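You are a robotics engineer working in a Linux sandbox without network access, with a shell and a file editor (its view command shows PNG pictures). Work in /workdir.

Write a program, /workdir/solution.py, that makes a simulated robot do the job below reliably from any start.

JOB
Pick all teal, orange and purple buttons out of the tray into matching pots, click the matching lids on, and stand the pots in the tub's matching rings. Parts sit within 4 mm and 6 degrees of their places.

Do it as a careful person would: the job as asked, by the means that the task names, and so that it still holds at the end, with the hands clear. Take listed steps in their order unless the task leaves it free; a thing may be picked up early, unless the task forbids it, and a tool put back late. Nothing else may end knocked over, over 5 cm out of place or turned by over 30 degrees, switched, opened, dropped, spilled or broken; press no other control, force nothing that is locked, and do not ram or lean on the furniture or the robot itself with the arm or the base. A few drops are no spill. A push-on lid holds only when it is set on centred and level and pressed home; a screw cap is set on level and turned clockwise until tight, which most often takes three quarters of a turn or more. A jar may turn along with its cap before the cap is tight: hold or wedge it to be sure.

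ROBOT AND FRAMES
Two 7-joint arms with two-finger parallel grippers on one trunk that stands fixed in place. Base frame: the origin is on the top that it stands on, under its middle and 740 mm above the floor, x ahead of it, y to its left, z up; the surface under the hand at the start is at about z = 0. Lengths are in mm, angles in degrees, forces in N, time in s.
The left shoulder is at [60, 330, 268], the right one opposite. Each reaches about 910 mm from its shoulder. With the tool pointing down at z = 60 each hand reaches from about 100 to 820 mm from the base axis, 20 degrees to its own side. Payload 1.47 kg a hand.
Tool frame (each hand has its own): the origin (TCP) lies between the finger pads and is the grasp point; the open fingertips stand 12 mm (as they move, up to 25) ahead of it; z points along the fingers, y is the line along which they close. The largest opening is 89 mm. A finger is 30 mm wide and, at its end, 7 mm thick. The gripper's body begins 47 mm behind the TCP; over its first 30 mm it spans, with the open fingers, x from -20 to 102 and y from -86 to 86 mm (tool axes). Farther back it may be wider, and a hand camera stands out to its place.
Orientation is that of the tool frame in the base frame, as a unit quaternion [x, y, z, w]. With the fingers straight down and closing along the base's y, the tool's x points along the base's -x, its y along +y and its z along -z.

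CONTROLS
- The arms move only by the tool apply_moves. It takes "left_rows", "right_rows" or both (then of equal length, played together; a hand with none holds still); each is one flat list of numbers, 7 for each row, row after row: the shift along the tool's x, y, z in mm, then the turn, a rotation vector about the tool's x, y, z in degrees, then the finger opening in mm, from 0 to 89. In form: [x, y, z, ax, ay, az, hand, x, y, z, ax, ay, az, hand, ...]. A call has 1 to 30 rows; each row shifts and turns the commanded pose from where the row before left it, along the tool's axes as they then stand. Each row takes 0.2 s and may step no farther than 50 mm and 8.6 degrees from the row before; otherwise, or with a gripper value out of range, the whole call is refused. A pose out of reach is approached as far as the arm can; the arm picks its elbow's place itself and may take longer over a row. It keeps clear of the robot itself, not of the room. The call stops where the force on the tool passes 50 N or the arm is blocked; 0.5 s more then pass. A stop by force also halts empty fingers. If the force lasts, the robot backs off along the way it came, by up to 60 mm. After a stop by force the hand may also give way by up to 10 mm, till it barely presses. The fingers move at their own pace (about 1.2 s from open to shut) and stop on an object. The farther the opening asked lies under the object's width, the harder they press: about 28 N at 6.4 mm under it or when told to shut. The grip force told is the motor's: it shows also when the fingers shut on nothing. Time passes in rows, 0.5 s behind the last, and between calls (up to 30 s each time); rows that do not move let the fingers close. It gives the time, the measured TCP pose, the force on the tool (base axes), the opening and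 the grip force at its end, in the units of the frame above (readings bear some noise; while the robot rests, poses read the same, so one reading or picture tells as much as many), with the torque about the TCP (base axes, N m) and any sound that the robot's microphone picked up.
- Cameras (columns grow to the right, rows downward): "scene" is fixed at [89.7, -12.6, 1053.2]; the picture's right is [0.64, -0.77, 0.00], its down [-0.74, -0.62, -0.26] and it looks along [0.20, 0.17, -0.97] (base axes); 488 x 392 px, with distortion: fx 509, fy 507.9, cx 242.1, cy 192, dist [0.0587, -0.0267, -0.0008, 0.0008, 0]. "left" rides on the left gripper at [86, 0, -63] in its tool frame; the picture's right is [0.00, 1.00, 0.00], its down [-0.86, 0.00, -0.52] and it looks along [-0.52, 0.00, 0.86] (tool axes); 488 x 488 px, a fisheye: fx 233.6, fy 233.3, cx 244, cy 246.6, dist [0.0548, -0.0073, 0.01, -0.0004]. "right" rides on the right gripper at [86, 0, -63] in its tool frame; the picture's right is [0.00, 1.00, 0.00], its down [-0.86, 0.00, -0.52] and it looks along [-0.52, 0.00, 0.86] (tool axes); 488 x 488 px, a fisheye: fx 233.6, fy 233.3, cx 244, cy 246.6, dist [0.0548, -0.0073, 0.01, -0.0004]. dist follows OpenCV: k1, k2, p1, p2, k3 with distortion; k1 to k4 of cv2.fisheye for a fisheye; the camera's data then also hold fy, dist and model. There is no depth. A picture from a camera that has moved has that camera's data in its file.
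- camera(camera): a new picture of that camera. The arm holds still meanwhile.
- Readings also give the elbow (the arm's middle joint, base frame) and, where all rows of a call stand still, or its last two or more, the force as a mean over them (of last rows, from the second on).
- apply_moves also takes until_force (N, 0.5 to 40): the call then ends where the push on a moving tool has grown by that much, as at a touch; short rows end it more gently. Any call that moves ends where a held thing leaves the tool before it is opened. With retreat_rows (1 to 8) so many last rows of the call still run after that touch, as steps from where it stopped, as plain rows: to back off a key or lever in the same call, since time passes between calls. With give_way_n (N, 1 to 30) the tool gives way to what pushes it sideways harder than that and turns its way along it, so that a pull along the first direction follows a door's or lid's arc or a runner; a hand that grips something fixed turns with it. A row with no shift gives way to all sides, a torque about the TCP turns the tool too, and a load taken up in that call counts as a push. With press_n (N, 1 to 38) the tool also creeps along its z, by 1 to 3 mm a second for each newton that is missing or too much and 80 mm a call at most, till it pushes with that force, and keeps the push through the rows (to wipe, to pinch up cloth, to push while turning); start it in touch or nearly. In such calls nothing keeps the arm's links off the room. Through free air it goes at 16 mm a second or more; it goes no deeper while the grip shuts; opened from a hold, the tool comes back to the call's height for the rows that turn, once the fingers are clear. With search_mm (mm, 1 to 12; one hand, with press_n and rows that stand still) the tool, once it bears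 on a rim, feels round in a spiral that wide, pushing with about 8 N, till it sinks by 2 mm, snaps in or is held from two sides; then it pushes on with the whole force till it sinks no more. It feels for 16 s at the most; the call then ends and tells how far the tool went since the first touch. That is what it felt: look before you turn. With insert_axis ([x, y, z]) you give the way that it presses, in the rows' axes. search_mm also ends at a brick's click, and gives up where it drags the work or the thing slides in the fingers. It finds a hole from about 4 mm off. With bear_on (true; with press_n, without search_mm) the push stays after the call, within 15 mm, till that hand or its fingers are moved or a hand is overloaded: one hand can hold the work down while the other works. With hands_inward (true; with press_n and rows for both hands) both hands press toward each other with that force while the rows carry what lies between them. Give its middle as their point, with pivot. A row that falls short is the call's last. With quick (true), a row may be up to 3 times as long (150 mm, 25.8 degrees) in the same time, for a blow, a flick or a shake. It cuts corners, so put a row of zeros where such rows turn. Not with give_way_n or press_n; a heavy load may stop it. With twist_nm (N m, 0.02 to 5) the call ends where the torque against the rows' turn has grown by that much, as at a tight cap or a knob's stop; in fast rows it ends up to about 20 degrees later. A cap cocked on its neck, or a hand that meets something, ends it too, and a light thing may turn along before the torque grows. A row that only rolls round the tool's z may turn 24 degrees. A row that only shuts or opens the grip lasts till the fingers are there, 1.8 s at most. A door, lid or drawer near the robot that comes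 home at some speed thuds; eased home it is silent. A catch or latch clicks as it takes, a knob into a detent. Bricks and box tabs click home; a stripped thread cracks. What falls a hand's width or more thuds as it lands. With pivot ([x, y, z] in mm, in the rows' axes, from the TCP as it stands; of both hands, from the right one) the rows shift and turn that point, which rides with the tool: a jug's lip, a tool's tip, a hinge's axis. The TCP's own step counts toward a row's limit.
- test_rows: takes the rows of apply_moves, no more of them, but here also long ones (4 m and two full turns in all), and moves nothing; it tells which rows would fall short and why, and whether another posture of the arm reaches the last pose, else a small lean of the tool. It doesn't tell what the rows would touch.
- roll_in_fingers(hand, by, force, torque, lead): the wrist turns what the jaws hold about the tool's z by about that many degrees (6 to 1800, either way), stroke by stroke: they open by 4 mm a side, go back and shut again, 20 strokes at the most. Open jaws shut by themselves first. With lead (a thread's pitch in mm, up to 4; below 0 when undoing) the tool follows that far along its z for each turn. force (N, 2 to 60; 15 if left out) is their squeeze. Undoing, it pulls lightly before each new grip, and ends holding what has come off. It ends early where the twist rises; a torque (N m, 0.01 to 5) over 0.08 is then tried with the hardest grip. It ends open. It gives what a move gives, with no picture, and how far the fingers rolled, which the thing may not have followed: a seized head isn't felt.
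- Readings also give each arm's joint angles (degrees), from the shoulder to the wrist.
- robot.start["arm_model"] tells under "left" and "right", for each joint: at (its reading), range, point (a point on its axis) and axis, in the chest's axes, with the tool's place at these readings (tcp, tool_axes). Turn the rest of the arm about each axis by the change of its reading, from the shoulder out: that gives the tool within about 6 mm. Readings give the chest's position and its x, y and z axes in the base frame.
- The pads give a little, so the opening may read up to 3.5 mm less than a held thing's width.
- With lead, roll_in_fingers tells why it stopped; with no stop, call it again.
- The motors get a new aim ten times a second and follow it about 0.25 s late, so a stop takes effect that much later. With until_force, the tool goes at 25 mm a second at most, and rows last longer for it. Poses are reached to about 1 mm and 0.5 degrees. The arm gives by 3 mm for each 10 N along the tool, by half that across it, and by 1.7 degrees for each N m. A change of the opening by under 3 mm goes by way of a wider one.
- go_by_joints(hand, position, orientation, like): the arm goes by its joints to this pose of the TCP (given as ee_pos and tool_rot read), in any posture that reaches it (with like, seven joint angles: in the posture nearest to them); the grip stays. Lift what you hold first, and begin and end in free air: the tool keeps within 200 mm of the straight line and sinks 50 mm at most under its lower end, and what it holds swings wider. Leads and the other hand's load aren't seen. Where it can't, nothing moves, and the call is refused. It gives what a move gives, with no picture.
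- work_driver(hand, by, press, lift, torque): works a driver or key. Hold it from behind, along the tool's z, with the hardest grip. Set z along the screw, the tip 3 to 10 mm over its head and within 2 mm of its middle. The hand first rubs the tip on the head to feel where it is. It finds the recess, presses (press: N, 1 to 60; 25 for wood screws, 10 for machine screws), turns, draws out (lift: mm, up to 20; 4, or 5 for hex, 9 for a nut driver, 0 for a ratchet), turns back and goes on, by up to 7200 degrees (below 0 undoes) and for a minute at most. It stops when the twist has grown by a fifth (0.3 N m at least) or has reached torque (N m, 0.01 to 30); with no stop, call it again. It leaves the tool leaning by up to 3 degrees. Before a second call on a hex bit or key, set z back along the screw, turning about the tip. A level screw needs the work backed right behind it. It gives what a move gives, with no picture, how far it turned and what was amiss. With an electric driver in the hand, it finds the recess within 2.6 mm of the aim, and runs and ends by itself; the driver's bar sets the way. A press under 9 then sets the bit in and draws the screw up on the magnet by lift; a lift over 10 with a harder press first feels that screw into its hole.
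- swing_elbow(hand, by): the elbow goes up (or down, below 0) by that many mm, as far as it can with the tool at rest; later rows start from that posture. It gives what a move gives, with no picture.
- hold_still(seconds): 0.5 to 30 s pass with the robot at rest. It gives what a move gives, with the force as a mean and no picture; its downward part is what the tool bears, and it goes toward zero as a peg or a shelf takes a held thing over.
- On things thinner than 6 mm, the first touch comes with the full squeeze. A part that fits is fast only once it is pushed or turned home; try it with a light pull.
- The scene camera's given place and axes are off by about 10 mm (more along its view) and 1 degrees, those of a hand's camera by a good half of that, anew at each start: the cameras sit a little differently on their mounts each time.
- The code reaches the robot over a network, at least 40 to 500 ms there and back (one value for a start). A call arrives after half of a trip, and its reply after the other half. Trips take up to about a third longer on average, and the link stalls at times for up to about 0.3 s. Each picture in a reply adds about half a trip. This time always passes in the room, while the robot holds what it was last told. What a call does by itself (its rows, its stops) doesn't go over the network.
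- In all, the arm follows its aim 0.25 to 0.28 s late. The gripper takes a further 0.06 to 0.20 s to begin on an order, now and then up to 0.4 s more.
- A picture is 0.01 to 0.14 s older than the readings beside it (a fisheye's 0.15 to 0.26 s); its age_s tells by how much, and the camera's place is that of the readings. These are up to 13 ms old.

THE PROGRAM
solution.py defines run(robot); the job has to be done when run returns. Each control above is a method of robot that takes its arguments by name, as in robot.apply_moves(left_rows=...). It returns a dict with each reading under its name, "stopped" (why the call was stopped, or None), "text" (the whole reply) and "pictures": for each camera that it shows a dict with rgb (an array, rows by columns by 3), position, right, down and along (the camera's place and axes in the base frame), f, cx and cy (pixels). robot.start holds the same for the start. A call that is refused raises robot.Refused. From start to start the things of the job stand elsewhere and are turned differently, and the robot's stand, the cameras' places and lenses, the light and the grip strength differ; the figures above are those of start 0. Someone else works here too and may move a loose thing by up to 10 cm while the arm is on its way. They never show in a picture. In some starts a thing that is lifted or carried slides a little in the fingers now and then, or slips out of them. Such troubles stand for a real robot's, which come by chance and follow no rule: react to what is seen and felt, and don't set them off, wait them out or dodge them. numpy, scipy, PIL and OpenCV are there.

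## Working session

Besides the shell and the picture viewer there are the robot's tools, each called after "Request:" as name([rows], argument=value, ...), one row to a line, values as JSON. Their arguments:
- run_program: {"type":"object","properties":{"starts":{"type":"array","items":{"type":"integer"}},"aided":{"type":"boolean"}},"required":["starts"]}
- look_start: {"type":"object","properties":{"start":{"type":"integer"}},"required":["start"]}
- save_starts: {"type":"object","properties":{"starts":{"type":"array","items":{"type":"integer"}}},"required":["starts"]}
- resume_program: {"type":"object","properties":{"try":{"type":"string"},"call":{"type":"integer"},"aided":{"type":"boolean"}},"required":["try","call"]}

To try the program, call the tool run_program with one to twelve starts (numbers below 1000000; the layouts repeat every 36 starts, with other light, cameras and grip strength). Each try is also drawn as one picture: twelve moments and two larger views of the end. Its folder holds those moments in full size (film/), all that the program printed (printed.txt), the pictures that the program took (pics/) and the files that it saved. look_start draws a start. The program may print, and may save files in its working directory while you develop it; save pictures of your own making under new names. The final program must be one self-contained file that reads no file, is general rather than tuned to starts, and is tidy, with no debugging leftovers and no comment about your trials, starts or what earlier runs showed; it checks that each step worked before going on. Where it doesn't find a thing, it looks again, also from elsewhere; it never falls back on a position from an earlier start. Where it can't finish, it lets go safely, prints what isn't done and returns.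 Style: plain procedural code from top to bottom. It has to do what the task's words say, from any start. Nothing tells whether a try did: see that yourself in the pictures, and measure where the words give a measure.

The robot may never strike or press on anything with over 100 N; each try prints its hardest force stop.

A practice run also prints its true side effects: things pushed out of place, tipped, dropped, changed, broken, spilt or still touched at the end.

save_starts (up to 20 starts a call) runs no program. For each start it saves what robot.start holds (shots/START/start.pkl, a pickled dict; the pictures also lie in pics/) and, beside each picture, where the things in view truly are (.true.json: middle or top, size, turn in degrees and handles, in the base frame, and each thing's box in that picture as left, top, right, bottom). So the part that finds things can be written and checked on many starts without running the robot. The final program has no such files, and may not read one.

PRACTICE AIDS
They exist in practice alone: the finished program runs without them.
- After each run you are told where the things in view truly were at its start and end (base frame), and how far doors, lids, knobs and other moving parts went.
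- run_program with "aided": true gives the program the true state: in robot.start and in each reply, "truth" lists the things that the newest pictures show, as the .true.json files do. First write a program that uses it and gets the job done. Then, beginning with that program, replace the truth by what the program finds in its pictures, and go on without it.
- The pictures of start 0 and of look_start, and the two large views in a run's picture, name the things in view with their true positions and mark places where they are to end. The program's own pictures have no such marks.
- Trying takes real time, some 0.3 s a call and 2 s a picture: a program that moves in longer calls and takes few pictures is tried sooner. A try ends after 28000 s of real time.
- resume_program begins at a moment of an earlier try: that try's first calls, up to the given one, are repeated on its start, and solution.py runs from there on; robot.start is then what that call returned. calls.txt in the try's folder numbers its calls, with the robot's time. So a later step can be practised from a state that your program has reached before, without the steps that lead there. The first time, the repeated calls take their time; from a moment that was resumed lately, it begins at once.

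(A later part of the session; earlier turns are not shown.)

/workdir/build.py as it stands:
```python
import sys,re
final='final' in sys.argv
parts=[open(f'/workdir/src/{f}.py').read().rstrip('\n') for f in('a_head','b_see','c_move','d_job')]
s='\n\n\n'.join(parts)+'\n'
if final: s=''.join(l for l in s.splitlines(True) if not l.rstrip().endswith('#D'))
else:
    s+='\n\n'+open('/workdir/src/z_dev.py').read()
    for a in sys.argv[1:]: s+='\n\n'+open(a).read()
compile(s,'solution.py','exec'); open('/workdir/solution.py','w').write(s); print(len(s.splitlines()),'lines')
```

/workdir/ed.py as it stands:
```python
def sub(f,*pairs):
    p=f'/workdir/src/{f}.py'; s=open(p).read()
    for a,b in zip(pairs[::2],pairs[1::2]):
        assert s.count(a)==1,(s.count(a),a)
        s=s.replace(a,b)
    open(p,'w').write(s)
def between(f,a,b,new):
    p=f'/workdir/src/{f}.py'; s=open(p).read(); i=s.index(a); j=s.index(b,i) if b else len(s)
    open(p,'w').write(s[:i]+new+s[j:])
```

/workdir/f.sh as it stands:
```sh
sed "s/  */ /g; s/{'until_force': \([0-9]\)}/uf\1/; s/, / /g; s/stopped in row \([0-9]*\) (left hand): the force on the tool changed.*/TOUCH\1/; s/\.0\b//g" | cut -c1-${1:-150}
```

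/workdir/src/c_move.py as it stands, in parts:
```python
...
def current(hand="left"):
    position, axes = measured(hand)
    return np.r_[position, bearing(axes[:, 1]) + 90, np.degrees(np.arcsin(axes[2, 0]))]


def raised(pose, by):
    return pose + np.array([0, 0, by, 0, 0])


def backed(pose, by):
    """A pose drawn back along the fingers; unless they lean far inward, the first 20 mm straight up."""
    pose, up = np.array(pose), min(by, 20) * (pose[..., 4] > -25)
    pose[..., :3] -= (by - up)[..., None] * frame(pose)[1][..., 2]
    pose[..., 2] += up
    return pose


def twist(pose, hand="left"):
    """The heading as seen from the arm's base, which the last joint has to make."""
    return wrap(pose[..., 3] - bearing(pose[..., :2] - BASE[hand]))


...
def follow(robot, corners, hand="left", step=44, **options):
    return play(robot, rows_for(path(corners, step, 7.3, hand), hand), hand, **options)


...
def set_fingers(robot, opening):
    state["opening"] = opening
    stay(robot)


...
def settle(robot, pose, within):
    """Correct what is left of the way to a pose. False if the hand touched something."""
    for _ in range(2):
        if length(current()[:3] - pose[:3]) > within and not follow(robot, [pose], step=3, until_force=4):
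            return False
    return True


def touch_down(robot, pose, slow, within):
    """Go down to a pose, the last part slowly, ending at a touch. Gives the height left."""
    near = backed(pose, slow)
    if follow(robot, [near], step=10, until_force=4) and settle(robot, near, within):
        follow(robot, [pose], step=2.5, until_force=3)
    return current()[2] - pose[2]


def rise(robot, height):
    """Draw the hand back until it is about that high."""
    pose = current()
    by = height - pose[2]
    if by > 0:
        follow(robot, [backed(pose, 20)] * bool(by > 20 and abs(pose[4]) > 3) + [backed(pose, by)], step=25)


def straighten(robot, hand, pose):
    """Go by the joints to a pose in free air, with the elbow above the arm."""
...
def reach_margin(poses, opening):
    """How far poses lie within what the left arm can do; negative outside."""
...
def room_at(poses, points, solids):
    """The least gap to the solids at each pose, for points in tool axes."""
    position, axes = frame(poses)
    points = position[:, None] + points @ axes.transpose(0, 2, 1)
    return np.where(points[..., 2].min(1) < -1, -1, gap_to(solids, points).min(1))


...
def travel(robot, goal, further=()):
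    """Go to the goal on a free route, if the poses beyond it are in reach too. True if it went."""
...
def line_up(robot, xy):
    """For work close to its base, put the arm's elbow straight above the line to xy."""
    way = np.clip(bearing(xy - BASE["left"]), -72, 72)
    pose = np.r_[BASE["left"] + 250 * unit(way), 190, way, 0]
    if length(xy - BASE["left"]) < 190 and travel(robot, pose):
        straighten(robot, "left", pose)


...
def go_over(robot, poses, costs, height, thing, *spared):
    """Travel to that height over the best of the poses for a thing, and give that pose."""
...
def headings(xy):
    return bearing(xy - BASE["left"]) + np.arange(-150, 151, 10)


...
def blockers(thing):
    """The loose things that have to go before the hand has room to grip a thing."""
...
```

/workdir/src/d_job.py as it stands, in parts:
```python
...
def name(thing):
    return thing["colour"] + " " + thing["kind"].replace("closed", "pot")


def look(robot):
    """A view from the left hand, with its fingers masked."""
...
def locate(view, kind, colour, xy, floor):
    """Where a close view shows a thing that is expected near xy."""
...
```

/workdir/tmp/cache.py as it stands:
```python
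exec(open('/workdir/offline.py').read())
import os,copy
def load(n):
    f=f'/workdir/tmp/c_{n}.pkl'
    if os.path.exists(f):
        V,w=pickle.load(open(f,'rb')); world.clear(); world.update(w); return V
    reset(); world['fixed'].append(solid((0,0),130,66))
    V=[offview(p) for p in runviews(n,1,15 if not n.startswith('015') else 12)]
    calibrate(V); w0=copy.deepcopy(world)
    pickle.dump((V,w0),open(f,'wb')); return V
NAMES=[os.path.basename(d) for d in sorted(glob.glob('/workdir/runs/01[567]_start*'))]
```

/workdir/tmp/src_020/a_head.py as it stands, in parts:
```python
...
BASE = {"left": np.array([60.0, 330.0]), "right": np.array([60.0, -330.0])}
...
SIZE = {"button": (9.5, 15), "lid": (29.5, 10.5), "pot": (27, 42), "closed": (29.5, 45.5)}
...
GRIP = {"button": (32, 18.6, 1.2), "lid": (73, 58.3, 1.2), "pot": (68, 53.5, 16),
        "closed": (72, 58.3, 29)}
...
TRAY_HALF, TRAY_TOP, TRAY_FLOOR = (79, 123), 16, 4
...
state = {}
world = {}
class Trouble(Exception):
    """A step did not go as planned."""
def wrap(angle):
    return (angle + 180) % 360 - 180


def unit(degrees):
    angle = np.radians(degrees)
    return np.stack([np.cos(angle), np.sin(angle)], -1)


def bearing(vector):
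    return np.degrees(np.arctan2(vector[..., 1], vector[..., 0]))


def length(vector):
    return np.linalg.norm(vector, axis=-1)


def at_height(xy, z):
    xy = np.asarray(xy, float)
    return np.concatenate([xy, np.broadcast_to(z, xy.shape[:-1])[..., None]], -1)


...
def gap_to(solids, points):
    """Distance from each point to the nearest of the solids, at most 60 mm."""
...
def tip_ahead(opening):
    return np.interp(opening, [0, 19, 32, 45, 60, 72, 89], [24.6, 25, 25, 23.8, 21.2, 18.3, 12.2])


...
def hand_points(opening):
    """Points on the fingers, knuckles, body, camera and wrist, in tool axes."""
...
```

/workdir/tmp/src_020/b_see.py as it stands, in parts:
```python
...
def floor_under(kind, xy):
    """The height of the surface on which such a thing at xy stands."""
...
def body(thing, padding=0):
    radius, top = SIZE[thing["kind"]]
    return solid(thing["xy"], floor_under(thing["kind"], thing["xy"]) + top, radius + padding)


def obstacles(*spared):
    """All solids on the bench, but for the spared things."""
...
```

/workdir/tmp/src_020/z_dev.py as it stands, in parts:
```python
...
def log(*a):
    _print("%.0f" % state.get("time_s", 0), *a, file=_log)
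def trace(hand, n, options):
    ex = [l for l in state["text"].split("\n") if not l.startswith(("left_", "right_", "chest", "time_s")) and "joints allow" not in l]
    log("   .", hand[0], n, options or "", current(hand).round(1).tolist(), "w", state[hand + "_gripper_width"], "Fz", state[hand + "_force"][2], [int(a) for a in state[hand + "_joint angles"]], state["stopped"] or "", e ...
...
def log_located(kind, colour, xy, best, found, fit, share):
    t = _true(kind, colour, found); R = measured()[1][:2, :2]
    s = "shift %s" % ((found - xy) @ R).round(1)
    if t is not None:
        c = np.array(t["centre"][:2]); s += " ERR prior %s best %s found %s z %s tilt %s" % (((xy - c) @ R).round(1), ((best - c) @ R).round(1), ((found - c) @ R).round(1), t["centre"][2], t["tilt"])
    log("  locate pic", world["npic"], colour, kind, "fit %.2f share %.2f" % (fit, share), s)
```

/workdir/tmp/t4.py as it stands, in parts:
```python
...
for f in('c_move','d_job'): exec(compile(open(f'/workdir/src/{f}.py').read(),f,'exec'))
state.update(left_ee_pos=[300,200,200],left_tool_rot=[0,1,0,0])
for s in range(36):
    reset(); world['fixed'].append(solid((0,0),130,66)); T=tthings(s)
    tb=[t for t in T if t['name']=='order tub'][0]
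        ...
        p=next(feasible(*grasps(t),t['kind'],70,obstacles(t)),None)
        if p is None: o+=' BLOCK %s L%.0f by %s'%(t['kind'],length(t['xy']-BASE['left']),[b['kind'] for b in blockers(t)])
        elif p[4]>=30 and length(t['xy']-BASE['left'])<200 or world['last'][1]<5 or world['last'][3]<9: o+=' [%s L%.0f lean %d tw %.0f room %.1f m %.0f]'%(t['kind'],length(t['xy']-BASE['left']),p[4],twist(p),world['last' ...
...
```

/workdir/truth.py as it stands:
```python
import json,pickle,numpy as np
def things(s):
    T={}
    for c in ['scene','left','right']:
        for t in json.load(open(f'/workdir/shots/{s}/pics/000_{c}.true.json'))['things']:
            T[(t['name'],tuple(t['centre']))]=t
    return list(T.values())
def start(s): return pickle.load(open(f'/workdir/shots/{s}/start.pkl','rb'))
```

```bash
cd /workdir && python3 - <<'EOF'
from ed import sub,between
sub('c_move',
'''    kept = 98 - 0.55 * np.clip(52 - position[..., 2], 0, 25)
''','''    kept = 99.5 - 0.55 * np.clip(48 - position[..., 2], 0, 20)
''','- base - (10, 0)) - kept','- base - (12, 0)) - kept',
'''def unfold(robot):''','''def lift_elbow(robot):
    """Bring the elbow back above the arm if it has wandered to one side."""
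    across = unit(bearing(current()[:2] - BASE["left"]) + 90)
    if abs((state["left_elbow"][:2] - BASE["left"]) @ across) > 80:
        state.update(robot.swing_elbow(hand="left", by=200))
        trace("left", "swing", {})  #D


def unfold(robot):''',
'''    here = current()[None]
    if not world["held"] and abs(state["left_joint angles"][2]) > 22 and reach_margin(here, 89) > 12:
        if room_at(here, hand_points(state["opening"]), obstacles()) > 22:
            straighten(robot, "left", here[0])
''','''    lift_elbow(robot)
''',
'''        if room[i] > 0.2 and room_at(ways[i, 1:], points, solids).min() > 0.2:
''','''        if room[i] > 0.2 and not shunned(ways[i, 0]) and room_at(ways[i, 1:], points, solids).min() > 0.2:
''',
'''def feasible(''','''def shunned(pose):
    """Whether a pose is much like one that has failed."""
    return any(length(pose[:3] - other[:3]) < 2 * spread and length(wrap(pose[3:] - other[3:])) < spread
               for other, spread in world["failed"])


def feasible(''',
'''    """The loose things that have to go before the hand has room to grip a thing."""''',
'''    """The loose things that have to go before the hand has room to grip a thing; None if that won't do."""''',
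'''            return [t for t, s in zip(loose, padded) if room_at(way, points, [s]).min() < 0]
    return []
''','''            return [t for t, s in zip(loose, padded) if room_at(way, points, [s]).min() < 0]
    return None


def presses(thing):
    """Poses that set the shut fingertips on top of a thing, and what speaks against each."""
    z = body(thing)["top"] + tip_ahead(0)
    poses = np.array([[*thing["xy"] + shift * unit(heading), z, heading, 0]
                      for shift in (0, -8, 8) for heading in headings(thing["xy"])])
    room = room_at(raised(poses, -7), hand_points(0), obstacles(thing))
    return poses, length(poses[:, :2] - thing["xy"]) / 2 - 4 * np.minimum(room, 4)


def way_to_open(thing):
    """The short straight way on which a thing gets best clear of all that stands round it."""
    ways = 26 * unit(np.arange(0, 360, 15))
    lines = thing["xy"] + np.linspace(0.1, 1, 10)[:, None, None] * ways
    gaps = gap_to(obstacles(thing), at_height(lines, -99))
    return ways[np.argmax(gaps[-1] + 3 * np.minimum(gaps.min(0), SIZE[thing["kind"]][0] + 2))]
''')
between('c_move','def go_over(','def headings(','''def go_over(robot, poses, costs, height, thing, *spared):
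    """Travel to that height over the best of the poses for a thing, and give that pose."""
    known = len(world["failed"])
    for pose, _ in zip(feasible(poses, costs, thing["kind"], height, obstacles(thing, *spared)), range(24)):
        if travel(robot, backed(pose, height), [backed(pose, 20), pose]):
            log("over", pose.round(), "twist", twist(pose).round(), *world["last"])  #D
            lift_elbow(robot)
            return pose
        world["failed"].append((pose, 4))
    if len(world["failed"]) == known:
        world["failed"].clear()
    raise Trouble(f"there is no free way for the hand with the {name(thing)}")


''')
between('d_job','def pick(','''    if not state["stopped"]:
        settle''','''def approach(robot, thing, choices, opening):
    """Go over a thing, look where exactly it lies, and give the best pose of the choices for it."""
    kind, state["opening"] = thing["kind"], opening
    line_up(robot, thing["xy"])
    for _ in range(3):
        pose = go_over(robot, *choices(thing), 70, thing)
        if abs(state["left_gripper_width"] - opening) > 2:
            set_fingers(robot, opening)
        shift = locate(look(robot), kind, thing["colour"], thing["xy"], floor_under(kind, thing["xy"])) - thing["xy"]
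        thing["xy"] = thing["xy"] + shift
        pose[:2] += shift
        if length(shift) < 4:
            break
    return pose


def draw_out(robot, thing):
    """Press the fingertips lightly on a cornered thing and draw it into the open."""
    log("DRAW OUT", name(thing), thing["xy"].round())  #D
    pose = approach(robot, thing, presses, 3)
    if touch_down(robot, raised(pose, -4), 12, 1.5) > 10:
        raise Trouble(f"the fingers met something on their way to the {name(thing)}")
    way = way_to_open(thing)
    follow(robot, [current() + np.r_[way, 0, 0, 0]], step=3, press_n=4)
    thing["xy"] = thing["xy"] + way
    rise(robot, 95)


def pick(robot, thing):
    """Grip a thing and lift it."""
    kind = thing["kind"]
    opening, width, tips = GRIP[kind]
    log("PICK", name(thing), kind, thing["xy"].round())  #D
    pose = approach(robot, thing, grasps, opening)
    floor = floor_under(kind, thing["xy"])
    if touch_down(robot, pose, max(SIZE[kind][1], TRAY_TOP) - tips + 4, 1.6) > 3:
        world["failed"].append((pose, 15))
        raise Trouble(f"the fingers met something on their way to the {name(thing)}")
''')
sub('d_job',
'''    """Pick a thing up, after moving aside whatever leaves the hand no room."""
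    for other in blockers(thing):
''','''    """Pick a thing up, after making room for the hand if there is none."""
    others = blockers(thing)
    if others is None and thing["kind"] in ("button", "lid"):
        draw_out(robot, thing)
        others = blockers(thing)
    for other in others or []:
''',
'''    pose[2] = floor_under("pot", pot["xy"]) + 71
    if not follow(robot, [pose], step=5, until_force=3) or not settle(robot, pose, 3):
        raise Trouble(f"something is in the way over the {colour} pot")
''','''    pose[2] = floor_under("pot", pot["xy"]) + 72
    follow(robot, [pose], step=5, until_force=3)
    if current()[2] > pose[2] + 6 or not settle(robot, pose, 3):
        raise Trouble(f"something is in the way over the {colour} pot")
''',
'''    log_located(''','''    if kind in ("button", "lid") and share < 0.55:
        # Half an outline says less than the paint as a whole.
        found = xy if length(best - xy) < 4 else best
    log_located(''',
'things=[], held=None, surveys=0,','things=[], failed=[], held=None, surveys=0,')
EOF
sed -i "s/state.update(left_ee_pos=\[300,200,200\]/world['failed']=[]; state.update(left_ee_pos=[300,200,200]/; s/reset(); world\['fixed'\]/reset(); world['failed']=[]; world['fixed']/; s/for b in blockers(t)\]/for b in blockers(t) or []]/" tmp/t4.py; python3 build.py && python3 tmp/t4.py | grep -v "s *$"; grep -n "PICK" runs/024_start85/log.txt | sed -n 7,8p; awk '$0 ~ /camera/' runs/024_start85/calls.txt | sed -n 15,16p; head -3 runs/024_start85/calls.txt
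```

```text
1386 lines
2 15 6s  [lid L688 lean 0 tw -150 room 25.5 m 0]
4 15 6s  [pot L215 lean 0 tw -140 room 43.0 m 4]
6 15 6s  [pot L218 lean 0 tw 100 room 20.3 m 7]
8 15 6s  [button L220 lean 0 tw -140 room 28.2 m 8]
9 15 7s  [pot L218 lean 0 tw -140 room 19.1 m 7]
10 15 5s  [pot L217 lean 0 tw -140 room 42.3 m 6]
12 15 6s  [pot L214 lean 0 tw -140 room 24.5 m 3]
14 15 7s  [button L114 lean -30 tw 19 room 2.9 m 33]
16 15 7s  BLOCK button L90 by ['pot']
19 15 8s  [pot L213 lean 0 tw -140 room 19.1 m 2]
22 15 7s  [pot L218 lean 0 tw -130 room 19.1 m 7]
23 15 8s  [button L218 lean 0 tw -140 room 28.2 m 6]
26 15 6s  BLOCK button L93 by ['pot']
33 15 7s  [pot L210 lean 0 tw -141 room 21.8 m 3] [lid L698 lean 0 tw -140 room 48.2 m 4]
190:304 PICK teal button [301.  25.]
205:331 PICK orange button [352.  10.]
55 63.5 s camera
63 90.2 s camera
1 1.3 s apply_moves
2 4.0 s go_by_joints
3 5.6 s apply_moves
```

Request:
run_program(starts=[88,98,85,90,91,92,93,94,95,97,100,101], aided=true)

```text
start 88: the program ran to its end; ended at 705 s after 509 calls; force stops 0; side effects: none; picture: runs/027_start88/film.png
truly, at the start (base frame, mm): order tub middle [445.0, 120.0, 12.0], turned -90.0 degrees; teal button pot middle [374.0, 305.0, 21.0], turned -93.0 degrees; teal coat button middle [315.0, 14.0, 11.0], turned 20.0 degrees; teal coat button middle [141.0, 106.0, 7.0], turned 112.0 degrees; teal coat button middle [372.0, -55.0, 7.0], turned -114.0 degrees; teal coat button middle [442.0, 280.0, 7.0], turned 97.0 degrees; orange button pot middle [475.0, 347.0, 21.0], turned -86.0 degrees; orange coat button middle [248.0, -45.0, 7.0], turned 12.0 degrees; orange coat button middle [123.0, 13.0, 7.0], turned -108.0 degrees; orange coat button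 middle [157.0, 153.0, 7.0], turned -94.0 degrees; orange coat button middle [148.0, 57.0, 7.0], turned -72.0 degrees; purple button pot middle [291.0, 330.0, 21.0], turned -64.0 degrees; purple coat button middle [157.0, 273.0, 7.0], turned -111.0 degrees; purple coat button middle [149.0, 319.0, 7.0], turned -124.0 degrees; purple coat button middle [340.0, 112.0, 11.0], turned 75.0 degrees; teal snap lid middle [286.0, -157.0, 5.0], turned -62.0 degrees
truly, at the end (base frame, mm): order tub middle [445.0, 120.0, 12.0], turned -90.0 degrees; teal button pot middle [445.0, 195.0, 24.0], turned -108.0 degrees; orange button pot middle [445.0, 121.0, 24.0], turned -117.0 degrees; purple button pot middle [444.0, 46.0, 24.0], turned -100.0 degrees; teal snap lid middle [445.0, 195.0, 43.0], turned -16.0 degrees; orange snap lid middle [445.0, 121.0, 43.0], turned -167.0 degrees; purple snap lid middle [444.0, 46.0, 43.0], turned -96.0 degrees; medium teal button middle [261.0, 474.0, 14.0], turned 90.0 degrees; small teal button middle [261.0, 416.0, 14.0], turned 90.0 degrees; large black button middle [317.0, 474.0, 14.0], turned 90.0 degrees; large orange button middle [317.0, 416.0, 14.0], turned 90.0 degrees; button block middle [345.0, 445.0, 6.0], turned -90.0 degrees; small black button middle [373.0, 474.0, 14.0], turned 90.0 degrees; small orange button middle [373.0, 416.0, 14.0], turned 90.0 degrees; small pink button middle [429.0, 474.0, 14.0], turned 90.0 degrees; empty shade card middle [335.0, 650.0, 7.0], turned -90.0 degrees
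Looking again: the fingers missed the purple button
Done.

start 98: the program ran to its end; ended at 612 s after 448 calls; force stops 0; side effects: none; picture: runs/027_start98/film.png
truly, at the start (base frame, mm): order tub middle [445.0, 120.0, 12.0], turned -90.0 degrees; teal button pot middle [370.0, 341.0, 21.0], turned -85.0 degrees; teal coat button middle [478.0, -46.0, 7.0], turned 46.0 degrees; teal coat button middle [229.0, 278.0, 7.0], turned -7.0 degrees; teal coat button middle [96.0, 135.0, 7.0], turned 79.0 degrees; teal coat button middle [374.0, -64.0, 7.0], turned -121.0 degrees; orange button pot middle [541.0, 289.0, 21.0], turned 99.0 degrees; orange coat button middle [336.0, 40.0, 11.0], turned -74.0 degrees; orange coat button middle [219.0, 329.0, 7.0], turned -89.0 degrees; orange coat button middle [373.0, -149.0, 7.0], turned 116.0 degrees; orange coat button middle [153.0, 324.0, 7.0], turned -167.0 degrees; purple button pot middle [288.0, 312.0, 21.0], turned -92.0 degrees; purple coat button middle [200.0, 156.0, 7.0], turned 12.0 degrees; purple coat button middle [191.0, -52.0, 7.0], turned -83.0 degrees; purple coat button middle [236.0, -119.0, 7.0], turned -26.0 degrees; teal snap lid middle [285.0, -58.0, 5.0], turned 89.0 degrees
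truly, at the end (base frame, mm): order tub middle [445.0, 120.0, 12.0], turned -90.0 degrees; teal button pot middle [444.0, 194.0, 24.0], turned -107.0 degrees; orange button pot middle [445.0, 119.0, 24.0], turned 65.0 degrees; purple button pot middle [445.0, 45.0, 24.0], turned -54.0 degrees; teal snap lid middle [444.0, 194.0, 43.0], turned 109.0 degrees; orange snap lid middle [445.0, 119.0, 43.0], turned 3.0 degrees; purple snap lid middle [445.0, 45.0, 43.0], turned 26.0 degrees; medium teal button middle [261.0, 474.0, 14.0], turned 90.0 degrees; small teal button middle [261.0, 416.0, 14.0], turned 90.0 degrees; large black button middle [317.0, 474.0, 14.0], turned 90.0 degrees; large orange button middle [317.0, 416.0, 14.0], turned 90.0 degrees; button block middle [345.0, 445.0, 6.0], turned -90.0 degrees; small black button middle [373.0, 474.0, 14.0], turned 90.0 degrees; small orange button middle [373.0, 416.0, 14.0], turned 90.0 degrees; small pink button middle [429.0, 474.0, 14.0], turned 90.0 degrees; empty shade card middle [335.0, 650.0, 7.0], turned -90.0 degrees
Done.

start 85: the program ran to its end; ended at 709 s after 433 calls; force stops 0; side effects: none; picture: runs/027_start85/film.png
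truly, at the start (base frame, mm): order tub middle [445.0, 120.0, 12.0], turned -90.0 degrees; teal button pot middle [374.0, 344.0, 21.0], turned -92.0 degrees; teal coat button middle [300.0, 26.0, 11.0], turned 2.0 degrees; teal coat button middle [427.0, -152.0, 7.0], turned -85.0 degrees; teal coat button middle [329.0, 79.0, 11.0], turned -166.0 degrees; teal coat button middle [494.0, -148.0, 7.0], turned 174.0 degrees; orange button pot middle [464.0, 317.0, 21.0], turned -94.0 degrees; orange coat button middle [351.0, 11.0, 11.0], turned -107.0 degrees; orange coat button middle [216.0, 338.0, 7.0], turned -88.0 degrees; orange coat button middle [249.0, 69.0, 11.0], turned 109.0 degrees; orange coat button middle [206.0, -126.0, 7.0], turned -18.0 degrees; purple button pot middle [284.0, 340.0, 21.0], turned -79.0 degrees; purple coat button middle [129.0, 209.0, 7.0], turned 87.0 degrees; purple coat button middle [165.0, 57.0, 7.0], turned 22.0 degrees; purple coat button middle [175.0, 127.0, 7.0], turned -25.0 degrees; teal snap lid middle [273.0, -85.0, 5.0], turned 94.0 degrees
truly, at the end (base frame, mm): order tub middle [448.0, 119.0, 12.0], turned -93.0 degrees; teal button pot middle [451.0, 193.0, 24.0], turned -116.0 degrees; orange button pot middle [447.0, 119.0, 24.0], turned -81.0 degrees; purple button pot middle [445.0, 46.0, 24.0], turned -109.0 degrees; teal snap lid middle [451.0, 193.0, 43.0], turned 136.0 degrees; orange snap lid middle [447.0, 119.0, 43.0], turned 76.0 degrees; purple snap lid middle [445.0, 46.0, 43.0], turned -87.0 degrees; medium teal button middle [261.0, 474.0, 14.0], turned 90.0 degrees; small teal button middle [261.0, 416.0, 14.0], turned 90.0 degrees; large black button middle [317.0, 474.0, 14.0],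 turned 90.0 degrees; large orange button middle [317.0, 416.0, 14.0], turned 90.0 degrees; button block middle [345.0, 445.0, 6.0], turned -90.0 degrees; small black button middle [373.0, 474.0, 14.0], turned 90.0 degrees; small orange button middle [373.0, 416.0, 14.0], turned 90.0 degrees; small pink button middle [429.0, 474.0, 14.0], turned 90.0 degrees; empty shade card middle [335.0, 650.0, 7.0], turned -90.0 degrees
Done.

start 90: the program ran to its end; ended at 676 s after 428 calls; force stops 0; side effects: none; picture: runs/027_start90/film.png
truly, at the start (base frame, mm): order tub middle [445.0, 220.0, 12.0], turned -90.0 degrees; teal button pot middle [568.0, 514.0, 21.0], turned -120.0 degrees; teal coat button middle [318.0, 23.0, 7.0], turned 177.0 degrees; teal coat button middle [429.0, -102.0, 7.0], turned 150.0 degrees; teal coat button middle [289.0, 439.0, 7.0], turned -157.0 degrees; teal coat button middle [250.0, 175.0, 11.0], turned 105.0 degrees; orange button pot middle [425.0, 405.0, 21.0], turned 84.0 degrees; orange coat button middle [376.0, 18.0, 7.0], turned -153.0 degrees; orange coat button middle [354.0, 403.0, 7.0], turned 40.0 degrees; orange coat button middle [193.0, 232.0, 7.0], turned -17.0 degrees; orange coat button middle [534.0, -50.0, 7.0], turned 87.0 degrees; purple button pot middle [110.0, 157.0, 21.0], turned -101.0 degrees; purple coat button middle [299.0, 378.0, 7.0], turned -37.0 degrees; purple coat button middle [350.0, 151.0, 11.0], turned -100.0 degrees; purple coat button middle [353.0, 215.0, 11.0], turned -77.0 degrees; teal snap lid middle [144.0, 56.0, 5.0], turned -93.0 degrees
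truly, at the end (base frame, mm): order tub middle [445.0, 220.0, 12.0], turned -90.0 degrees; teal button pot middle [445.0, 294.0, 24.0], turned -144.0 degrees; orange button pot middle [446.0, 220.0, 24.0], turned 57.0 degrees; purple button pot middle [445.0, 146.0, 24.0], turned -63.0 degrees; teal snap lid middle [445.0, 294.0, 43.0], turned 15.0 degrees; orange snap lid middle [446.0, 220.0, 43.0], turned -91.0 degrees; purple snap lid middle [445.0, 146.0, 43.0], turned -92.0 degrees; small teal button middle [261.0, 516.0, 14.0], turned 90.0 degrees; large orange button middle [317.0, 516.0, 14.0], turned 90.0 degrees; medium teal button middle [261.0, 574.0, 14.0], turned 90.0 degrees; large black button middle [317.0, 574.0, 14.0], turned 90.0 degrees; button block middle [345.0, 545.0, 6.0], turned -90.0 degrees; small orange button middle [373.0, 516.0, 14.0], turned 90.0 degrees; small black button middle [373.0, 574.0, 14.0], turned 90.0 degrees; pink coat button middle [248.0, 307.0, 11.0], turned 90.0 degrees; small pink button middle [429.0, 574.0, 14.0], turned 90.0 degrees
Done.

start 91: the program ran to its end; ended at 655 s after 483 calls; force stops 0; side effects: none; picture: runs/027_start91/film.png
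truly, at the start (base frame, mm): order tub middle [443.0, 130.0, 12.0], turned -88.0 degrees; teal button pot middle [364.0, 322.0, 21.0], turned -101.0 degrees; teal coat button middle [250.0, 41.0, 11.0], turned -67.0 degrees; teal coat button middle [331.0, -167.0, 7.0], turned 40.0 degrees; teal coat button middle [345.0, 68.0, 11.0], turned -138.0 degrees; teal coat button middle [446.0, -93.0, 7.0], turned -77.0 degrees; orange button pot middle [470.0, 319.0, 21.0], turned 95.0 degrees; orange coat button middle [250.0, -177.0, 7.0], turned 27.0 degrees; orange coat button middle [157.0, -82.0, 7.0], turned 112.0 degrees; orange coat button middle [342.0, 219.0, 11.0], turned -4.0 degrees; orange coat button middle [187.0, -31.0, 7.0], turned -84.0 degrees; purple button pot middle [272.0, 349.0, 21.0], turned -91.0 degrees; purple coat button middle [181.0, 237.0, 7.0], turned 1.0 degrees; purple coat button middle [330.0, 256.0, 7.0], turned 58.0 degrees; purple coat button middle [156.0, 130.0, 7.0], turned -84.0 degrees; teal snap lid middle [285.0, -70.0, 5.0], turned 90.0 degrees
truly, at the end (base frame, mm): order tub middle [441.0, 131.0, 12.0], turned -88.0 degrees; teal button pot middle [439.0, 206.0, 24.0], turned -117.0 degrees; orange button pot middle [441.0, 130.0, 24.0], turned 69.0 degrees; purple button pot middle [443.0, 58.0, 24.0], turned -91.0 degrees; teal snap lid middle [439.0, 206.0, 43.0], turned 152.0 degrees; orange snap lid middle [441.0, 130.0, 43.0], turned 113.0 degrees; purple snap lid middle [443.0, 58.0, 43.0], turned -147.0 degrees; medium teal button middle [261.0, 474.0, 14.0], turned 90.0 degrees; small teal button middle [261.0, 416.0, 14.0], turned 90.0 degrees; large black button middle [317.0, 474.0, 14.0], turned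 90.0 degrees; large orange button middle [317.0, 416.0, 14.0], turned 90.0 degrees; button block middle [345.0, 445.0, 6.0], turned -90.0 degrees; small black button middle [373.0, 474.0, 14.0], turned 90.0 degrees; small orange button middle [373.0, 416.0, 14.0], turned 90.0 degrees; small pink button middle [429.0, 474.0, 14.0], turned 90.0 degrees; empty shade card middle [335.0, 650.0, 7.0], turned -90.0 degrees
Looking again: the fingers missed the teal button
Done.

start 92: the program ran to its end; ended at 768 s after 459 calls; force stops 0; side effects: none; picture: runs/027_start92/film.png
truly, at the start (base frame, mm): order tub middle [445.0, 120.0, 12.0], turned -90.0 degrees; teal button pot middle [225.0, 316.0, 21.0], turned 31.0 degrees; teal coat button middle [288.0, 20.0, 11.0], turned -41.0 degrees; teal coat button middle [331.0, -37.0, 7.0], turned -63.0 degrees; teal coat button middle [351.0, 305.0, 7.0], turned 125.0 degrees; teal coat button middle [489.0, -121.0, 7.0], turned 83.0 degrees; orange button pot middle [454.0, 347.0, 21.0], turned -95.0 degrees; orange coat button middle [149.0, -12.0, 7.0], turned 40.0 degrees; orange coat button middle [335.0, -144.0, 7.0], turned -178.0 degrees; orange coat button middle [346.0, -80.0, 7.0], turned 18.0 degrees; orange coat button middle [388.0, -63.0, 7.0], turned -164.0 degrees; purple button pot middle [108.0, 188.0, 21.0], turned 32.0 degrees; purple coat button middle [423.0, 288.0, 7.0], turned 55.0 degrees; purple coat button middle [361.0, 353.0, 7.0], turned 36.0 degrees; purple coat button middle [213.0, -30.0, 7.0], turned -179.0 degrees; teal snap lid middle [262.0, -90.0, 5.0], turned -178.0 degrees
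truly, at the end (base frame, mm): order tub middle [446.0, 118.0, 12.0], turned -90.0 degrees; teal button pot middle [447.0, 191.0, 24.0], turned 16.0 degrees; orange button pot middle [446.0, 117.0, 24.0], turned -125.0 degrees; purple button pot middle [445.0, 43.0, 24.0], turned 155.0 degrees; teal snap lid middle [447.0, 191.0, 43.0], turned -133.0 degrees; orange snap lid middle [446.0, 117.0, 43.0], turned -7.0 degrees; purple snap lid middle [445.0, 43.0, 43.0], turned -77.0 degrees; medium teal button middle [261.0, 474.0, 14.0], turned 90.0 degrees; small teal button middle [261.0, 416.0, 14.0], turned 90.0 degrees; large black button middle [317.0, 474.0, 14.0], turned 90.0 degrees; large orange button middle [317.0, 416.0, 14.0], turned 90.0 degrees; button block middle [345.0, 445.0, 6.0], turned -90.0 degrees; small black button middle [373.0, 474.0, 14.0], turned 90.0 degrees; small orange button middle [373.0, 416.0, 14.0], turned 90.0 degrees; small pink button middle [429.0, 474.0, 14.0], turned 90.0 degrees; empty shade card middle [335.0, 650.0, 7.0], turned -90.0 degrees
Done.

start 93: the program ran to its end; ended at 604 s after 416 calls; force stops 0; side effects: none; picture: runs/027_start93/film.png
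truly, at the start (base frame, mm): order tub middle [461.0, 132.0, 12.0], turned -91.0 degrees; teal button pot middle [395.0, 308.0, 21.0], turned -89.0 degrees; teal coat button middle [434.0, -181.0, 7.0], turned 149.0 degrees; teal coat button middle [129.0, 221.0, 7.0], turned 37.0 degrees; teal coat button middle [411.0, 364.0, 7.0], turned 108.0 degrees; teal coat button middle [265.0, -43.0, 7.0], turned -161.0 degrees; orange button pot middle [478.0, 344.0, 21.0], turned -104.0 degrees; orange coat button middle [132.0, 165.0, 7.0], turned 80.0 degrees; orange coat button middle [214.0, -36.0, 7.0], turned -72.0 degrees; orange coat button middle [196.0, 37.0, 7.0], turned -116.0 degrees; orange coat button middle [473.0, -169.0, 7.0], turned -8.0 degrees; purple button pot middle [314.0, 341.0, 21.0], turned -103.0 degrees; purple coat button middle [161.0, 70.0, 7.0], turned 37.0 degrees; purple coat button middle [353.0, -139.0, 7.0], turned 142.0 degrees; purple coat button middle [117.0, 71.0, 7.0], turned 162.0 degrees; teal snap lid middle [272.0, -157.0, 5.0], turned -12.0 degrees
truly, at the end (base frame, mm): order tub middle [461.0, 132.0, 12.0], turned -91.0 degrees; teal button pot middle [462.0, 205.0, 24.0], turned -103.0 degrees; orange button pot middle [461.0, 131.0, 24.0], turned -133.0 degrees; purple button pot middle [460.0, 58.0, 24.0], turned -140.0 degrees; teal snap lid middle [462.0, 205.0, 43.0], turned 117.0 degrees; orange snap lid middle [461.0, 131.0, 43.0], turned -162.0 degrees; purple snap lid middle [460.0, 58.0, 43.0], turned 133.0 degrees; medium teal button middle [261.0, 474.0, 14.0], turned 90.0 degrees; small teal button middle [261.0, 416.0, 14.0], turned 90.0 degrees; large black button middle [317.0, 474.0, 14.0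], turned 90.0 degrees; large orange button middle [317.0, 416.0, 14.0], turned 90.0 degrees; button block middle [345.0, 445.0, 6.0], turned -90.0 degrees; small black button middle [373.0, 474.0, 14.0], turned 90.0 degrees; small orange button middle [373.0, 416.0, 14.0], turned 90.0 degrees; small pink button middle [429.0, 474.0, 14.0], turned 90.0 degrees; empty shade card middle [335.0, 650.0, 7.0], turned -90.0 degrees
Done.

start 94: the program ran to its end; ended at 760 s after 539 calls; force stops 0; side effects: none; picture: runs/027_start94/film.png
truly, at the start (base frame, mm): order tub middle [440.0, 170.0, 12.0], turned -91.0 degrees; teal button pot middle [362.0, 357.0, 21.0], turned -172.0 degrees; teal coat button middle [327.0, 111.0, 11.0], turned 125.0 degrees; teal coat button middle [356.0, -44.0, 7.0], turned -37.0 degrees; teal coat button middle [488.0, 323.0, 7.0], turned -50.0 degrees; teal coat button middle [174.0, 107.0, 7.0], turned 176.0 degrees; orange button pot middle [472.0, 396.0, 21.0], turned 22.0 degrees; orange coat button middle [194.0, 354.0, 7.0], turned 1.0 degrees; orange coat button middle [340.0, 23.0, 7.0], turned 85.0 degrees; orange coat button middle [276.0, 0.0, 7.0], turned -56.0 degrees; orange coat button middle [244.0, 175.0, 11.0], turned -1.0 degrees; purple button pot middle [271.0, 384.0, 21.0], turned -79.0 degrees; purple coat button middle [232.0, 69.0, 11.0], turned -146.0 degrees; purple coat button middle [130.0, 27.0, 7.0], turned -178.0 degrees; purple coat button middle [149.0, 281.0, 7.0], turned 167.0 degrees; teal snap lid middle [272.0, -101.0, 5.0], turned -16.0 degrees
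truly, at the end (base frame, mm): order tub middle [441.0, 170.0, 12.0], turned -92.0 degrees; teal button pot middle [443.0, 245.0, 24.0], turned 165.0 degrees; orange button pot middle [440.0, 171.0, 24.0], turned 31.0 degrees; purple button pot middle [439.0, 96.0, 24.0], turned -74.0 degrees; teal snap lid middle [443.0, 245.0, 43.0], turned 96.0 degrees; orange snap lid middle [440.0, 171.0, 43.0], turned 34.0 degrees; purple snap lid middle [439.0, 96.0, 43.0], turned -67.0 degrees; small teal button middle [261.0, 466.0, 14.0], turned 90.0 degrees; medium teal button middle [261.0, 524.0, 14.0], turned 90.0 degrees; large orange button middle [317.0, 466.0, 14.0], turned 90.0 degrees; large black button middle [317.0, 524.0, 14.0], turned 90.0 degrees; button block middle [345.0, 495.0, 6.0], turned -90.0 degrees; small orange button middle [373.0, 466.0, 14.0], turned 90.0 degrees; small black button middle [373.0, 524.0, 14.0], turned 90.0 degrees; small pink button middle [429.0, 524.0, 14.0], turned 90.0 degrees; pink coat button middle [248.0, 256.0, 11.0], turned 90.0 degrees
Looking again: the teal pot is not where it was
Done.

start 95: the program ran to its end; ended at 582 s after 438 calls; force stops 0; side effects: none; picture: runs/027_start95/film.png
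truly, at the start (base frame, mm): order tub middle [445.0, 120.0, 12.0], turned -90.0 degrees; teal button pot middle [348.0, 331.0, 21.0], turned 84.0 degrees; teal coat button middle [293.0, -197.0, 7.0], turned 97.0 degrees; teal coat button middle [140.0, 96.0, 7.0], turned -97.0 degrees; teal coat button middle [281.0, 364.0, 7.0], turned 174.0 degrees; teal coat button middle [173.0, -6.0, 7.0], turned 17.0 degrees; orange button pot middle [506.0, 374.0, 21.0], turned -151.0 degrees; orange coat button middle [314.0, -142.0, 7.0], turned 2.0 degrees; orange coat button middle [487.0, -113.0, 7.0], turned 139.0 degrees; orange coat button middle [275.0, 290.0, 7.0], turned 70.0 degrees; orange coat button middle [348.0, 209.0, 11.0], turned -156.0 degrees; purple button pot middle [137.0, 224.0, 21.0], turned -22.0 degrees; purple coat button middle [397.0, -127.0, 7.0], turned -105.0 degrees; purple coat button middle [176.0, 52.0, 7.0], turned 122.0 degrees; purple coat button middle [332.0, 30.0, 11.0], turned 90.0 degrees; teal snap lid middle [292.0, -72.0, 5.0], turned 96.0 degrees
truly, at the end (base frame, mm): order tub middle [446.0, 119.0, 12.0], turned -92.0 degrees; teal button pot middle [448.0, 193.0, 24.0], turned 62.0 degrees; orange button pot middle [445.0, 119.0, 24.0], turned 174.0 degrees; purple button pot middle [443.0, 44.0, 24.0], turned 68.0 degrees; teal snap lid middle [448.0, 193.0, 43.0], turned 135.0 degrees; orange snap lid middle [445.0, 119.0, 43.0], turned 115.0 degrees; purple snap lid middle [443.0, 44.0, 43.0], turned -161.0 degrees; medium teal button middle [261.0, 474.0, 14.0], turned 90.0 degrees; small teal button middle [261.0, 416.0, 14.0], turned 90.0 degrees; large black button middle [317.0, 474.0, 14.0], turned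 90.0 degrees; large orange button middle [317.0, 416.0, 14.0], turned 90.0 degrees; button block middle [345.0, 445.0, 6.0], turned -90.0 degrees; small black button middle [373.0, 474.0, 14.0], turned 90.0 degrees; small orange button middle [373.0, 416.0, 14.0], turned 90.0 degrees; small pink button middle [429.0, 474.0, 14.0], turned 90.0 degrees; empty shade card middle [335.0, 650.0, 7.0], turned -90.0 degrees
Done.

start 97: the program ran to its end; ended at 672 s after 442 calls; force stops 0; side effects: none; picture: runs/027_start97/film.png
truly, at the start (base frame, mm): order tub middle [445.0, 120.0, 12.0], turned -90.0 degrees; teal button pot middle [205.0, 345.0, 21.0], turned -95.0 degrees; teal coat button middle [328.0, -176.0, 7.0], turned 166.0 degrees; teal coat button middle [176.0, 81.0, 7.0], turned -42.0 degrees; teal coat button middle [259.0, 175.0, 11.0], turned 93.0 degrees; teal coat button middle [139.0, 167.0, 7.0], turned 6.0 degrees; orange button pot middle [422.0, 301.0, 21.0], turned -174.0 degrees; orange coat button middle [220.0, 286.0, 7.0], turned 91.0 degrees; orange coat button middle [332.0, 200.0, 11.0], turned 19.0 degrees; orange coat button middle [360.0, 348.0, 7.0], turned 116.0 degrees; orange coat button middle [481.0, -100.0, 7.0], turned -178.0 degrees; purple button pot middle [285.0, 328.0, 21.0], turned -77.0 degrees; purple coat button middle [193.0, -57.0, 7.0], turned -109.0 degrees; purple coat button middle [168.0, 226.0, 7.0], turned -63.0 degrees; purple coat button middle [291.0, 207.0, 11.0], turned -93.0 degrees; teal snap lid middle [484.0, -168.0, 5.0], turned 172.0 degrees
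truly, at the end (base frame, mm): order tub middle [445.0, 120.0, 12.0], turned -90.0 degrees; teal button pot middle [445.0, 193.0, 24.0], turned 20.0 degrees; orange button pot middle [445.0, 120.0, 24.0], turned 161.0 degrees; purple button pot middle [444.0, 46.0, 24.0], turned -113.0 degrees; teal snap lid middle [445.0, 193.0, 43.0], turned -66.0 degrees; orange snap lid middle [445.0, 120.0, 43.0], turned -6.0 degrees; purple snap lid middle [444.0, 46.0, 43.0], turned -11.0 degrees; medium teal button middle [261.0, 474.0, 14.0], turned 90.0 degrees; large black button middle [317.0, 474.0, 14.0], turned 90.0 degrees; small teal button middle [261.0, 416.0, 14.0], turned 90.0 degrees; large orange button middle [317.0, 416.0, 14.0], turned 90.0 degrees; button block middle [345.0, 445.0, 6.0], turned -90.0 degrees; small black button middle [373.0, 474.0, 14.0], turned 90.0 degrees; small orange button middle [373.0, 416.0, 14.0], turned 90.0 degrees; small pink button middle [429.0, 474.0, 14.0], turned 90.0 degrees; empty shade card middle [335.0, 650.0, 7.0], turned -90.0 degrees
Done.

start 100: the program ran to its end; ended at 564 s after 430 calls; force stops 0; side effects: none; picture: runs/027_start100/film.png
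truly, at the start (base frame, mm): order tub middle [445.0, 120.0, 12.0], turned -90.0 degrees; teal button pot middle [347.0, 299.0, 21.0], turned -76.0 degrees; teal coat button middle [385.0, -58.0, 7.0], turned -105.0 degrees; teal coat button middle [279.0, 279.0, 7.0], turned 12.0 degrees; teal coat button middle [363.0, 106.0, 11.0], turned -88.0 degrees; teal coat button middle [146.0, 188.0, 7.0], turned 7.0 degrees; orange button pot middle [453.0, 294.0, 21.0], turned -88.0 degrees; orange coat button middle [284.0, 341.0, 7.0], turned -40.0 degrees; orange coat button middle [342.0, 194.0, 11.0], turned -155.0 degrees; orange coat button middle [183.0, 11.0, 7.0], turned -138.0 degrees; orange coat button middle [297.0, -115.0, 7.0], turned 160.0 degrees; purple button pot middle [201.0, 336.0, 21.0], turned 40.0 degrees; purple coat button middle [164.0, 101.0, 7.0], turned 60.0 degrees; purple coat button middle [386.0, 360.0, 7.0], turned 92.0 degrees; purple coat button middle [253.0, -84.0, 7.0], turned -113.0 degrees; teal snap lid middle [490.0, -166.0, 5.0], turned -15.0 degrees
truly, at the end (base frame, mm): order tub middle [445.0, 120.0, 12.0], turned -90.0 degrees; teal button pot middle [445.0, 193.0, 24.0], turned -89.0 degrees; orange button pot middle [445.0, 120.0, 24.0], turned -111.0 degrees; purple button pot middle [445.0, 47.0, 24.0], turned -19.0 degrees; teal snap lid middle [445.0, 193.0, 43.0], turned 34.0 degrees; orange snap lid middle [445.0, 120.0, 43.0], turned -151.0 degrees; purple snap lid middle [445.0, 47.0, 43.0], turned 119.0 degrees; medium teal button middle [261.0, 474.0, 14.0], turned 90.0 degrees; small teal button middle [261.0, 416.0, 14.0], turned 90.0 degrees; large black button middle [317.0, 474.0, 14.0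], turned 90.0 degrees; large orange button middle [317.0, 416.0, 14.0], turned 90.0 degrees; button block middle [345.0, 445.0, 6.0], turned -90.0 degrees; small black button middle [373.0, 474.0, 14.0], turned 90.0 degrees; small orange button middle [373.0, 416.0, 14.0], turned 90.0 degrees; small pink button middle [429.0, 474.0, 14.0], turned 90.0 degrees; empty shade card middle [335.0, 650.0, 7.0], turned -90.0 degrees
Done.

start 101: the program ran to its end; ended at 615 s after 458 calls; force stops 0; side effects: none; picture: runs/027_start101/film.png
truly, at the start (base frame, mm): order tub middle [449.0, 109.0, 12.0], turned -90.0 degrees; teal button pot middle [372.0, 347.0, 21.0], turned 113.0 degrees; teal coat button middle [206.0, -123.0, 7.0], turned -18.0 degrees; teal coat button middle [157.0, 268.0, 7.0], turned -83.0 degrees; teal coat button middle [119.0, 29.0, 7.0], turned -6.0 degrees; teal coat button middle [334.0, 8.0, 11.0], turned 15.0 degrees; orange button pot middle [478.0, 328.0, 21.0], turned -108.0 degrees; orange coat button middle [168.0, 212.0, 7.0], turned -172.0 degrees; orange coat button middle [160.0, 15.0, 7.0], turned -179.0 degrees; orange coat button middle [163.0, 90.0, 7.0], turned -154.0 degrees; orange coat button middle [304.0, -137.0, 7.0], turned -127.0 degrees; purple button pot middle [223.0, 329.0, 21.0], turned 143.0 degrees; purple coat button middle [301.0, 339.0, 7.0], turned 50.0 degrees; purple coat button middle [323.0, 126.0, 11.0], turned -4.0 degrees; purple coat button middle [122.0, 115.0, 7.0], turned 149.0 degrees; teal snap lid middle [388.0, -225.0, 5.0], turned 89.0 degrees
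truly, at the end (base frame, mm): order tub middle [447.0, 109.0, 12.0], turned -90.0 degrees; teal button pot middle [447.0, 183.0, 24.0], turned 87.0 degrees; orange button pot middle [446.0, 109.0, 24.0], turned -136.0 degrees; purple button pot middle [446.0, 34.0, 24.0], turned 87.0 degrees; teal snap lid middle [447.0, 183.0, 43.0], turned 127.0 degrees; orange snap lid middle [446.0, 109.0, 43.0], turned 114.0 degrees; purple snap lid middle [446.0, 34.0, 43.0], turned 88.0 degrees; medium teal button middle [261.0, 474.0, 14.0], turned 90.0 degrees; small teal button middle [261.0, 416.0, 14.0], turned 90.0 degrees; large black button middle [317.0, 474.0, 14.0], turned 90.0 degrees; large orange button middle [317.0, 416.0, 14.0], turned 90.0 degrees; button block middle [345.0, 445.0, 6.0], turned -90.0 degrees; small black button middle [373.0, 474.0, 14.0], turned 90.0 degrees; small orange button middle [373.0, 416.0, 14.0], turned 90.0 degrees; small pink button middle [429.0, 474.0, 14.0], turned 90.0 degrees; empty shade card middle [335.0, 650.0, 7.0], turned -90.0 degrees
Done.
```

```bash
cd /workdir && python3 summ.py 027 | grep -v "calibrate" | cut -c1-170; grep -A9 "DRAW OUT" runs/027_start*/log.txt | cut -d/ -f2- | sed 's/log.txt//' | ./f.sh 170 | head -40
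```

```text
== 027_start85 real 862 s
   lids ['0.1s', '0.1s', '0.0s'] rings ['0.2', '-0.1', '0.2'] searches 4 refused 0 setdown 0 surveys 3
   |j| max [ 62  74  58 177  47  91 149] room min 2.6
   button 0.87/0.44/1.9 pot 0.83/0.91/1.3 lid 1.00/1.00/0.1 closed 0.93/0.92/1.1 ring 1.00/0.38/1.1
   708 Done.
== 027_start88 real 924 s
   lids ['0.5s', '-0.1s', '0.2s'] rings ['0.6', '-0.1', '-0.0'] searches 2 refused 0 setdown 1 surveys 4
   |j| max [ 65  59  59 177  35  83 150] room min 7.6
   pot 0.72/0.68/1.7 button 0.91/0.50/1.6 lid 1.00/0.99/1.0 closed 0.72/0.97/1.9 ring 1.00/0.38/1.5
   112 Looking again: the fingers missed the purple button
   704 Done.
== 027_start90 real 826 s
   lids ['2.6s', '-0.3s', '-0.0s'] rings ['-0.1', '0.3', '0.2'] searches 3 refused 0 setdown 1 surveys 3
   |j| max [ 71  71  73 176  67  86 148] room min 4.0
   button 1.00/0.68/1.3 pot 0.72/0.84/0.8 lid 1.00/0.84/0.5 closed 1.00/1.00/1.6 ring 1.00/0.36/0.7
   675 Done.
== 027_start91 real 864 s
   lids ['0.0s', '-0.2s', '0.3s'] rings ['0.1', '0.1', '0.1'] searches 3 refused 0 setdown 1 surveys 4
   |j| max [ 52  59  61 180  32  83 152] room min 1.7
   pot 0.87/0.91/1.5 button 1.00/0.65/1.7 lid 1.00/0.90/1.3 closed 0.89/1.00/0.9 ring 1.00/0.38/1.6
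   240 Looking again: the fingers missed the teal button
   655 Done.
== 027_start92 real 909 s
   lids ['0.2s', '0.3s', '-0.2s'] rings ['0.2', '-0.1', '-0.0'] searches 3 refused 0 setdown 2 surveys 3
   |j| max [ 70  58  64 177  52  83 145] room min 7.9
   pot 0.86/0.93/1.2 button 0.80/0.44/1.4 lid 1.00/1.00/0.1 closed 0.98/0.97/1.4 ring 1.00/0.38/1.2
   767 Done.
== 027_start93 real 798 s
   lids ['-0.1s', '0.4s', '-0.0s'] rings ['0.4', '0.5', '-0.1'] searches 3 refused 0 setdown 0 surveys 3
   |j| max [ 65  71  56 178  44  87 150] room min 5.5
   button 0.88/0.41/1.3 pot 0.81/0.91/1.1 lid 0.98/1.00/1.0 closed 1.00/1.00/0.7 ring 0.97/0.38/0.7
   604 Done.
== 027_start94 real 1002 s
   lids ['-0.1s', '0.3s', '0.2s'] rings ['0.2', '0.2', '0.0'] searches 2 refused 2 setdown 4 surveys 4
   |j| max [ 67  69  75 179  67  84 161] room min 0.4
   pot 0.00/0.00/57.1 button 0.83/0.53/2.1 lid 1.00/0.97/1.9 closed 1.00/0.97/1.2 ring 1.00/0.35/0.9
   184 Looking again: the teal pot is not where it was
   759 Done.
== 027_start95 real 830 s
   lids ['-0.2s', '-0.3s', '0.0s'] rings ['0.3', '0.3', '-0.5'] searches 4 refused 0 setdown 1 surveys 3
   |j| max [ 62  59  60 179  38  84 147] room min 5.6
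   button 0.80/0.41/1.9 pot 0.73/0.84/1.8 lid 1.00/0.99/1.2 closed 0.91/0.95/1.1 ring 0.98/0.37/0.9
   582 Done.
== 027_start97 real 822 s
   lids ['0.1s', '-0.2s', '0.1s'] rings ['0.0', '0.3', '0.2'] searches 3 refused 0 setdown 1 surveys 3
   |j| max [ 62  64  53 178  68  81 149] room min 6.7
   button 1.00/0.59/1.8 pot 0.91/0.97/1.3 lid 1.00/0.97/0.4 closed 1.00/1.00/0.9 ring 1.00/0.42/0.6
   671 Done.
== 027_start98 real 804 s
   lids ['0.1s', '0.7s', '-0.1s'] rings ['0.2', '0.2', '-0.0'] searches 2 refused 0 setdown 1 surveys 3
   |j| max [ 60  59  60 178  35  83 149] room min 1.9
   pot 0.79/0.89/1.9 button 0.90/0.56/2.3 lid 1.00/1.00/1.2 closed 0.84/0.87/2.1 ring 1.00/0.33/1.3
   611 Done.
== 027_start100 real 756 s
   lids ['0.4s', '0.4s', '0.1s'] rings ['0.3', '0.5', '0.1'] searches 1 refused 0 setdown 1 surveys 3
   |j| max [ 54  66  60 178  42  84 150] room min 3.2
   button 0.91/0.68/1.1 pot 0.79/0.92/1.6 lid 0.99/0.94/0.4 closed 0.83/0.95/0.5 ring 1.00/0.36/0.6
   564 Done.
== 027_start101 real 818 s
   lids ['0.2s', '-0.1s', '0.1s'] rings ['0.2', '0.0', '0.5'] searches 3 refused 0 setdown 1 surveys 3
   |j| max [ 60  60  53 178  34  83 148] room min 1.0
   button 0.79/0.38/2.1 pot 0.95/0.99/1.8 lid 0.99/1.00/1.5 closed 0.92/0.97/2.7 ring 0.93/0.36/1.3
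   615 Done.
027_start85/:271 DRAW OUT orange button [352. 10.]
027_start85/-277 . l 9 [351.6 18.2 114.2 -88.1 -0.2] w 2.7 Fz -0.5 [52 1 -5 135 0 43 -41] 
027_start85/-277 over [351. 18. 44. -88. 0.] twist -41 room 2.6 margin 110
027_start85/-277 locate pic 37 orange button fit 0.91 share 0.71 shift [1.2 0.9] ERR prior [ 0.7 -0.6] best [-0.8 -0.2] found [1.9 0.3] z 11 tilt 0
027_start85/-281 . l 8 uf4 [349.4 17.5 49.6 -87.6 -0.2] w 2.7 Fz 0.1 [51 10 -4 138 1 31 -41] 
027_start85/-282 . l 2 uf4 [350.3 16.5 51.9 -87.6 0] w 2.7 Fz -0.3 [51 10 -4 137 1 32 -41] 
027_start85/-284 . l 6 uf3 [350.6 16.2 43 -87.6 0] w 3.4 Fz 2 [51 11 -4 137 1 30 -41] TOUCH6
027_start85/-287 . l 10 {'press_n': 4} [338.5 37.4 42.9 -87.6 0.2] w 2.8 Fz 3.9 [50 8 -4 142 1 28 -42] 
027_start85/-289 . l 4 [338.3 38 92.4 -87.6 0] w 2.8 Fz 0.1 [50 0 -3 141 0 38 -41] 
027_start85/-289 PICK orange button button [338. 32.]
```

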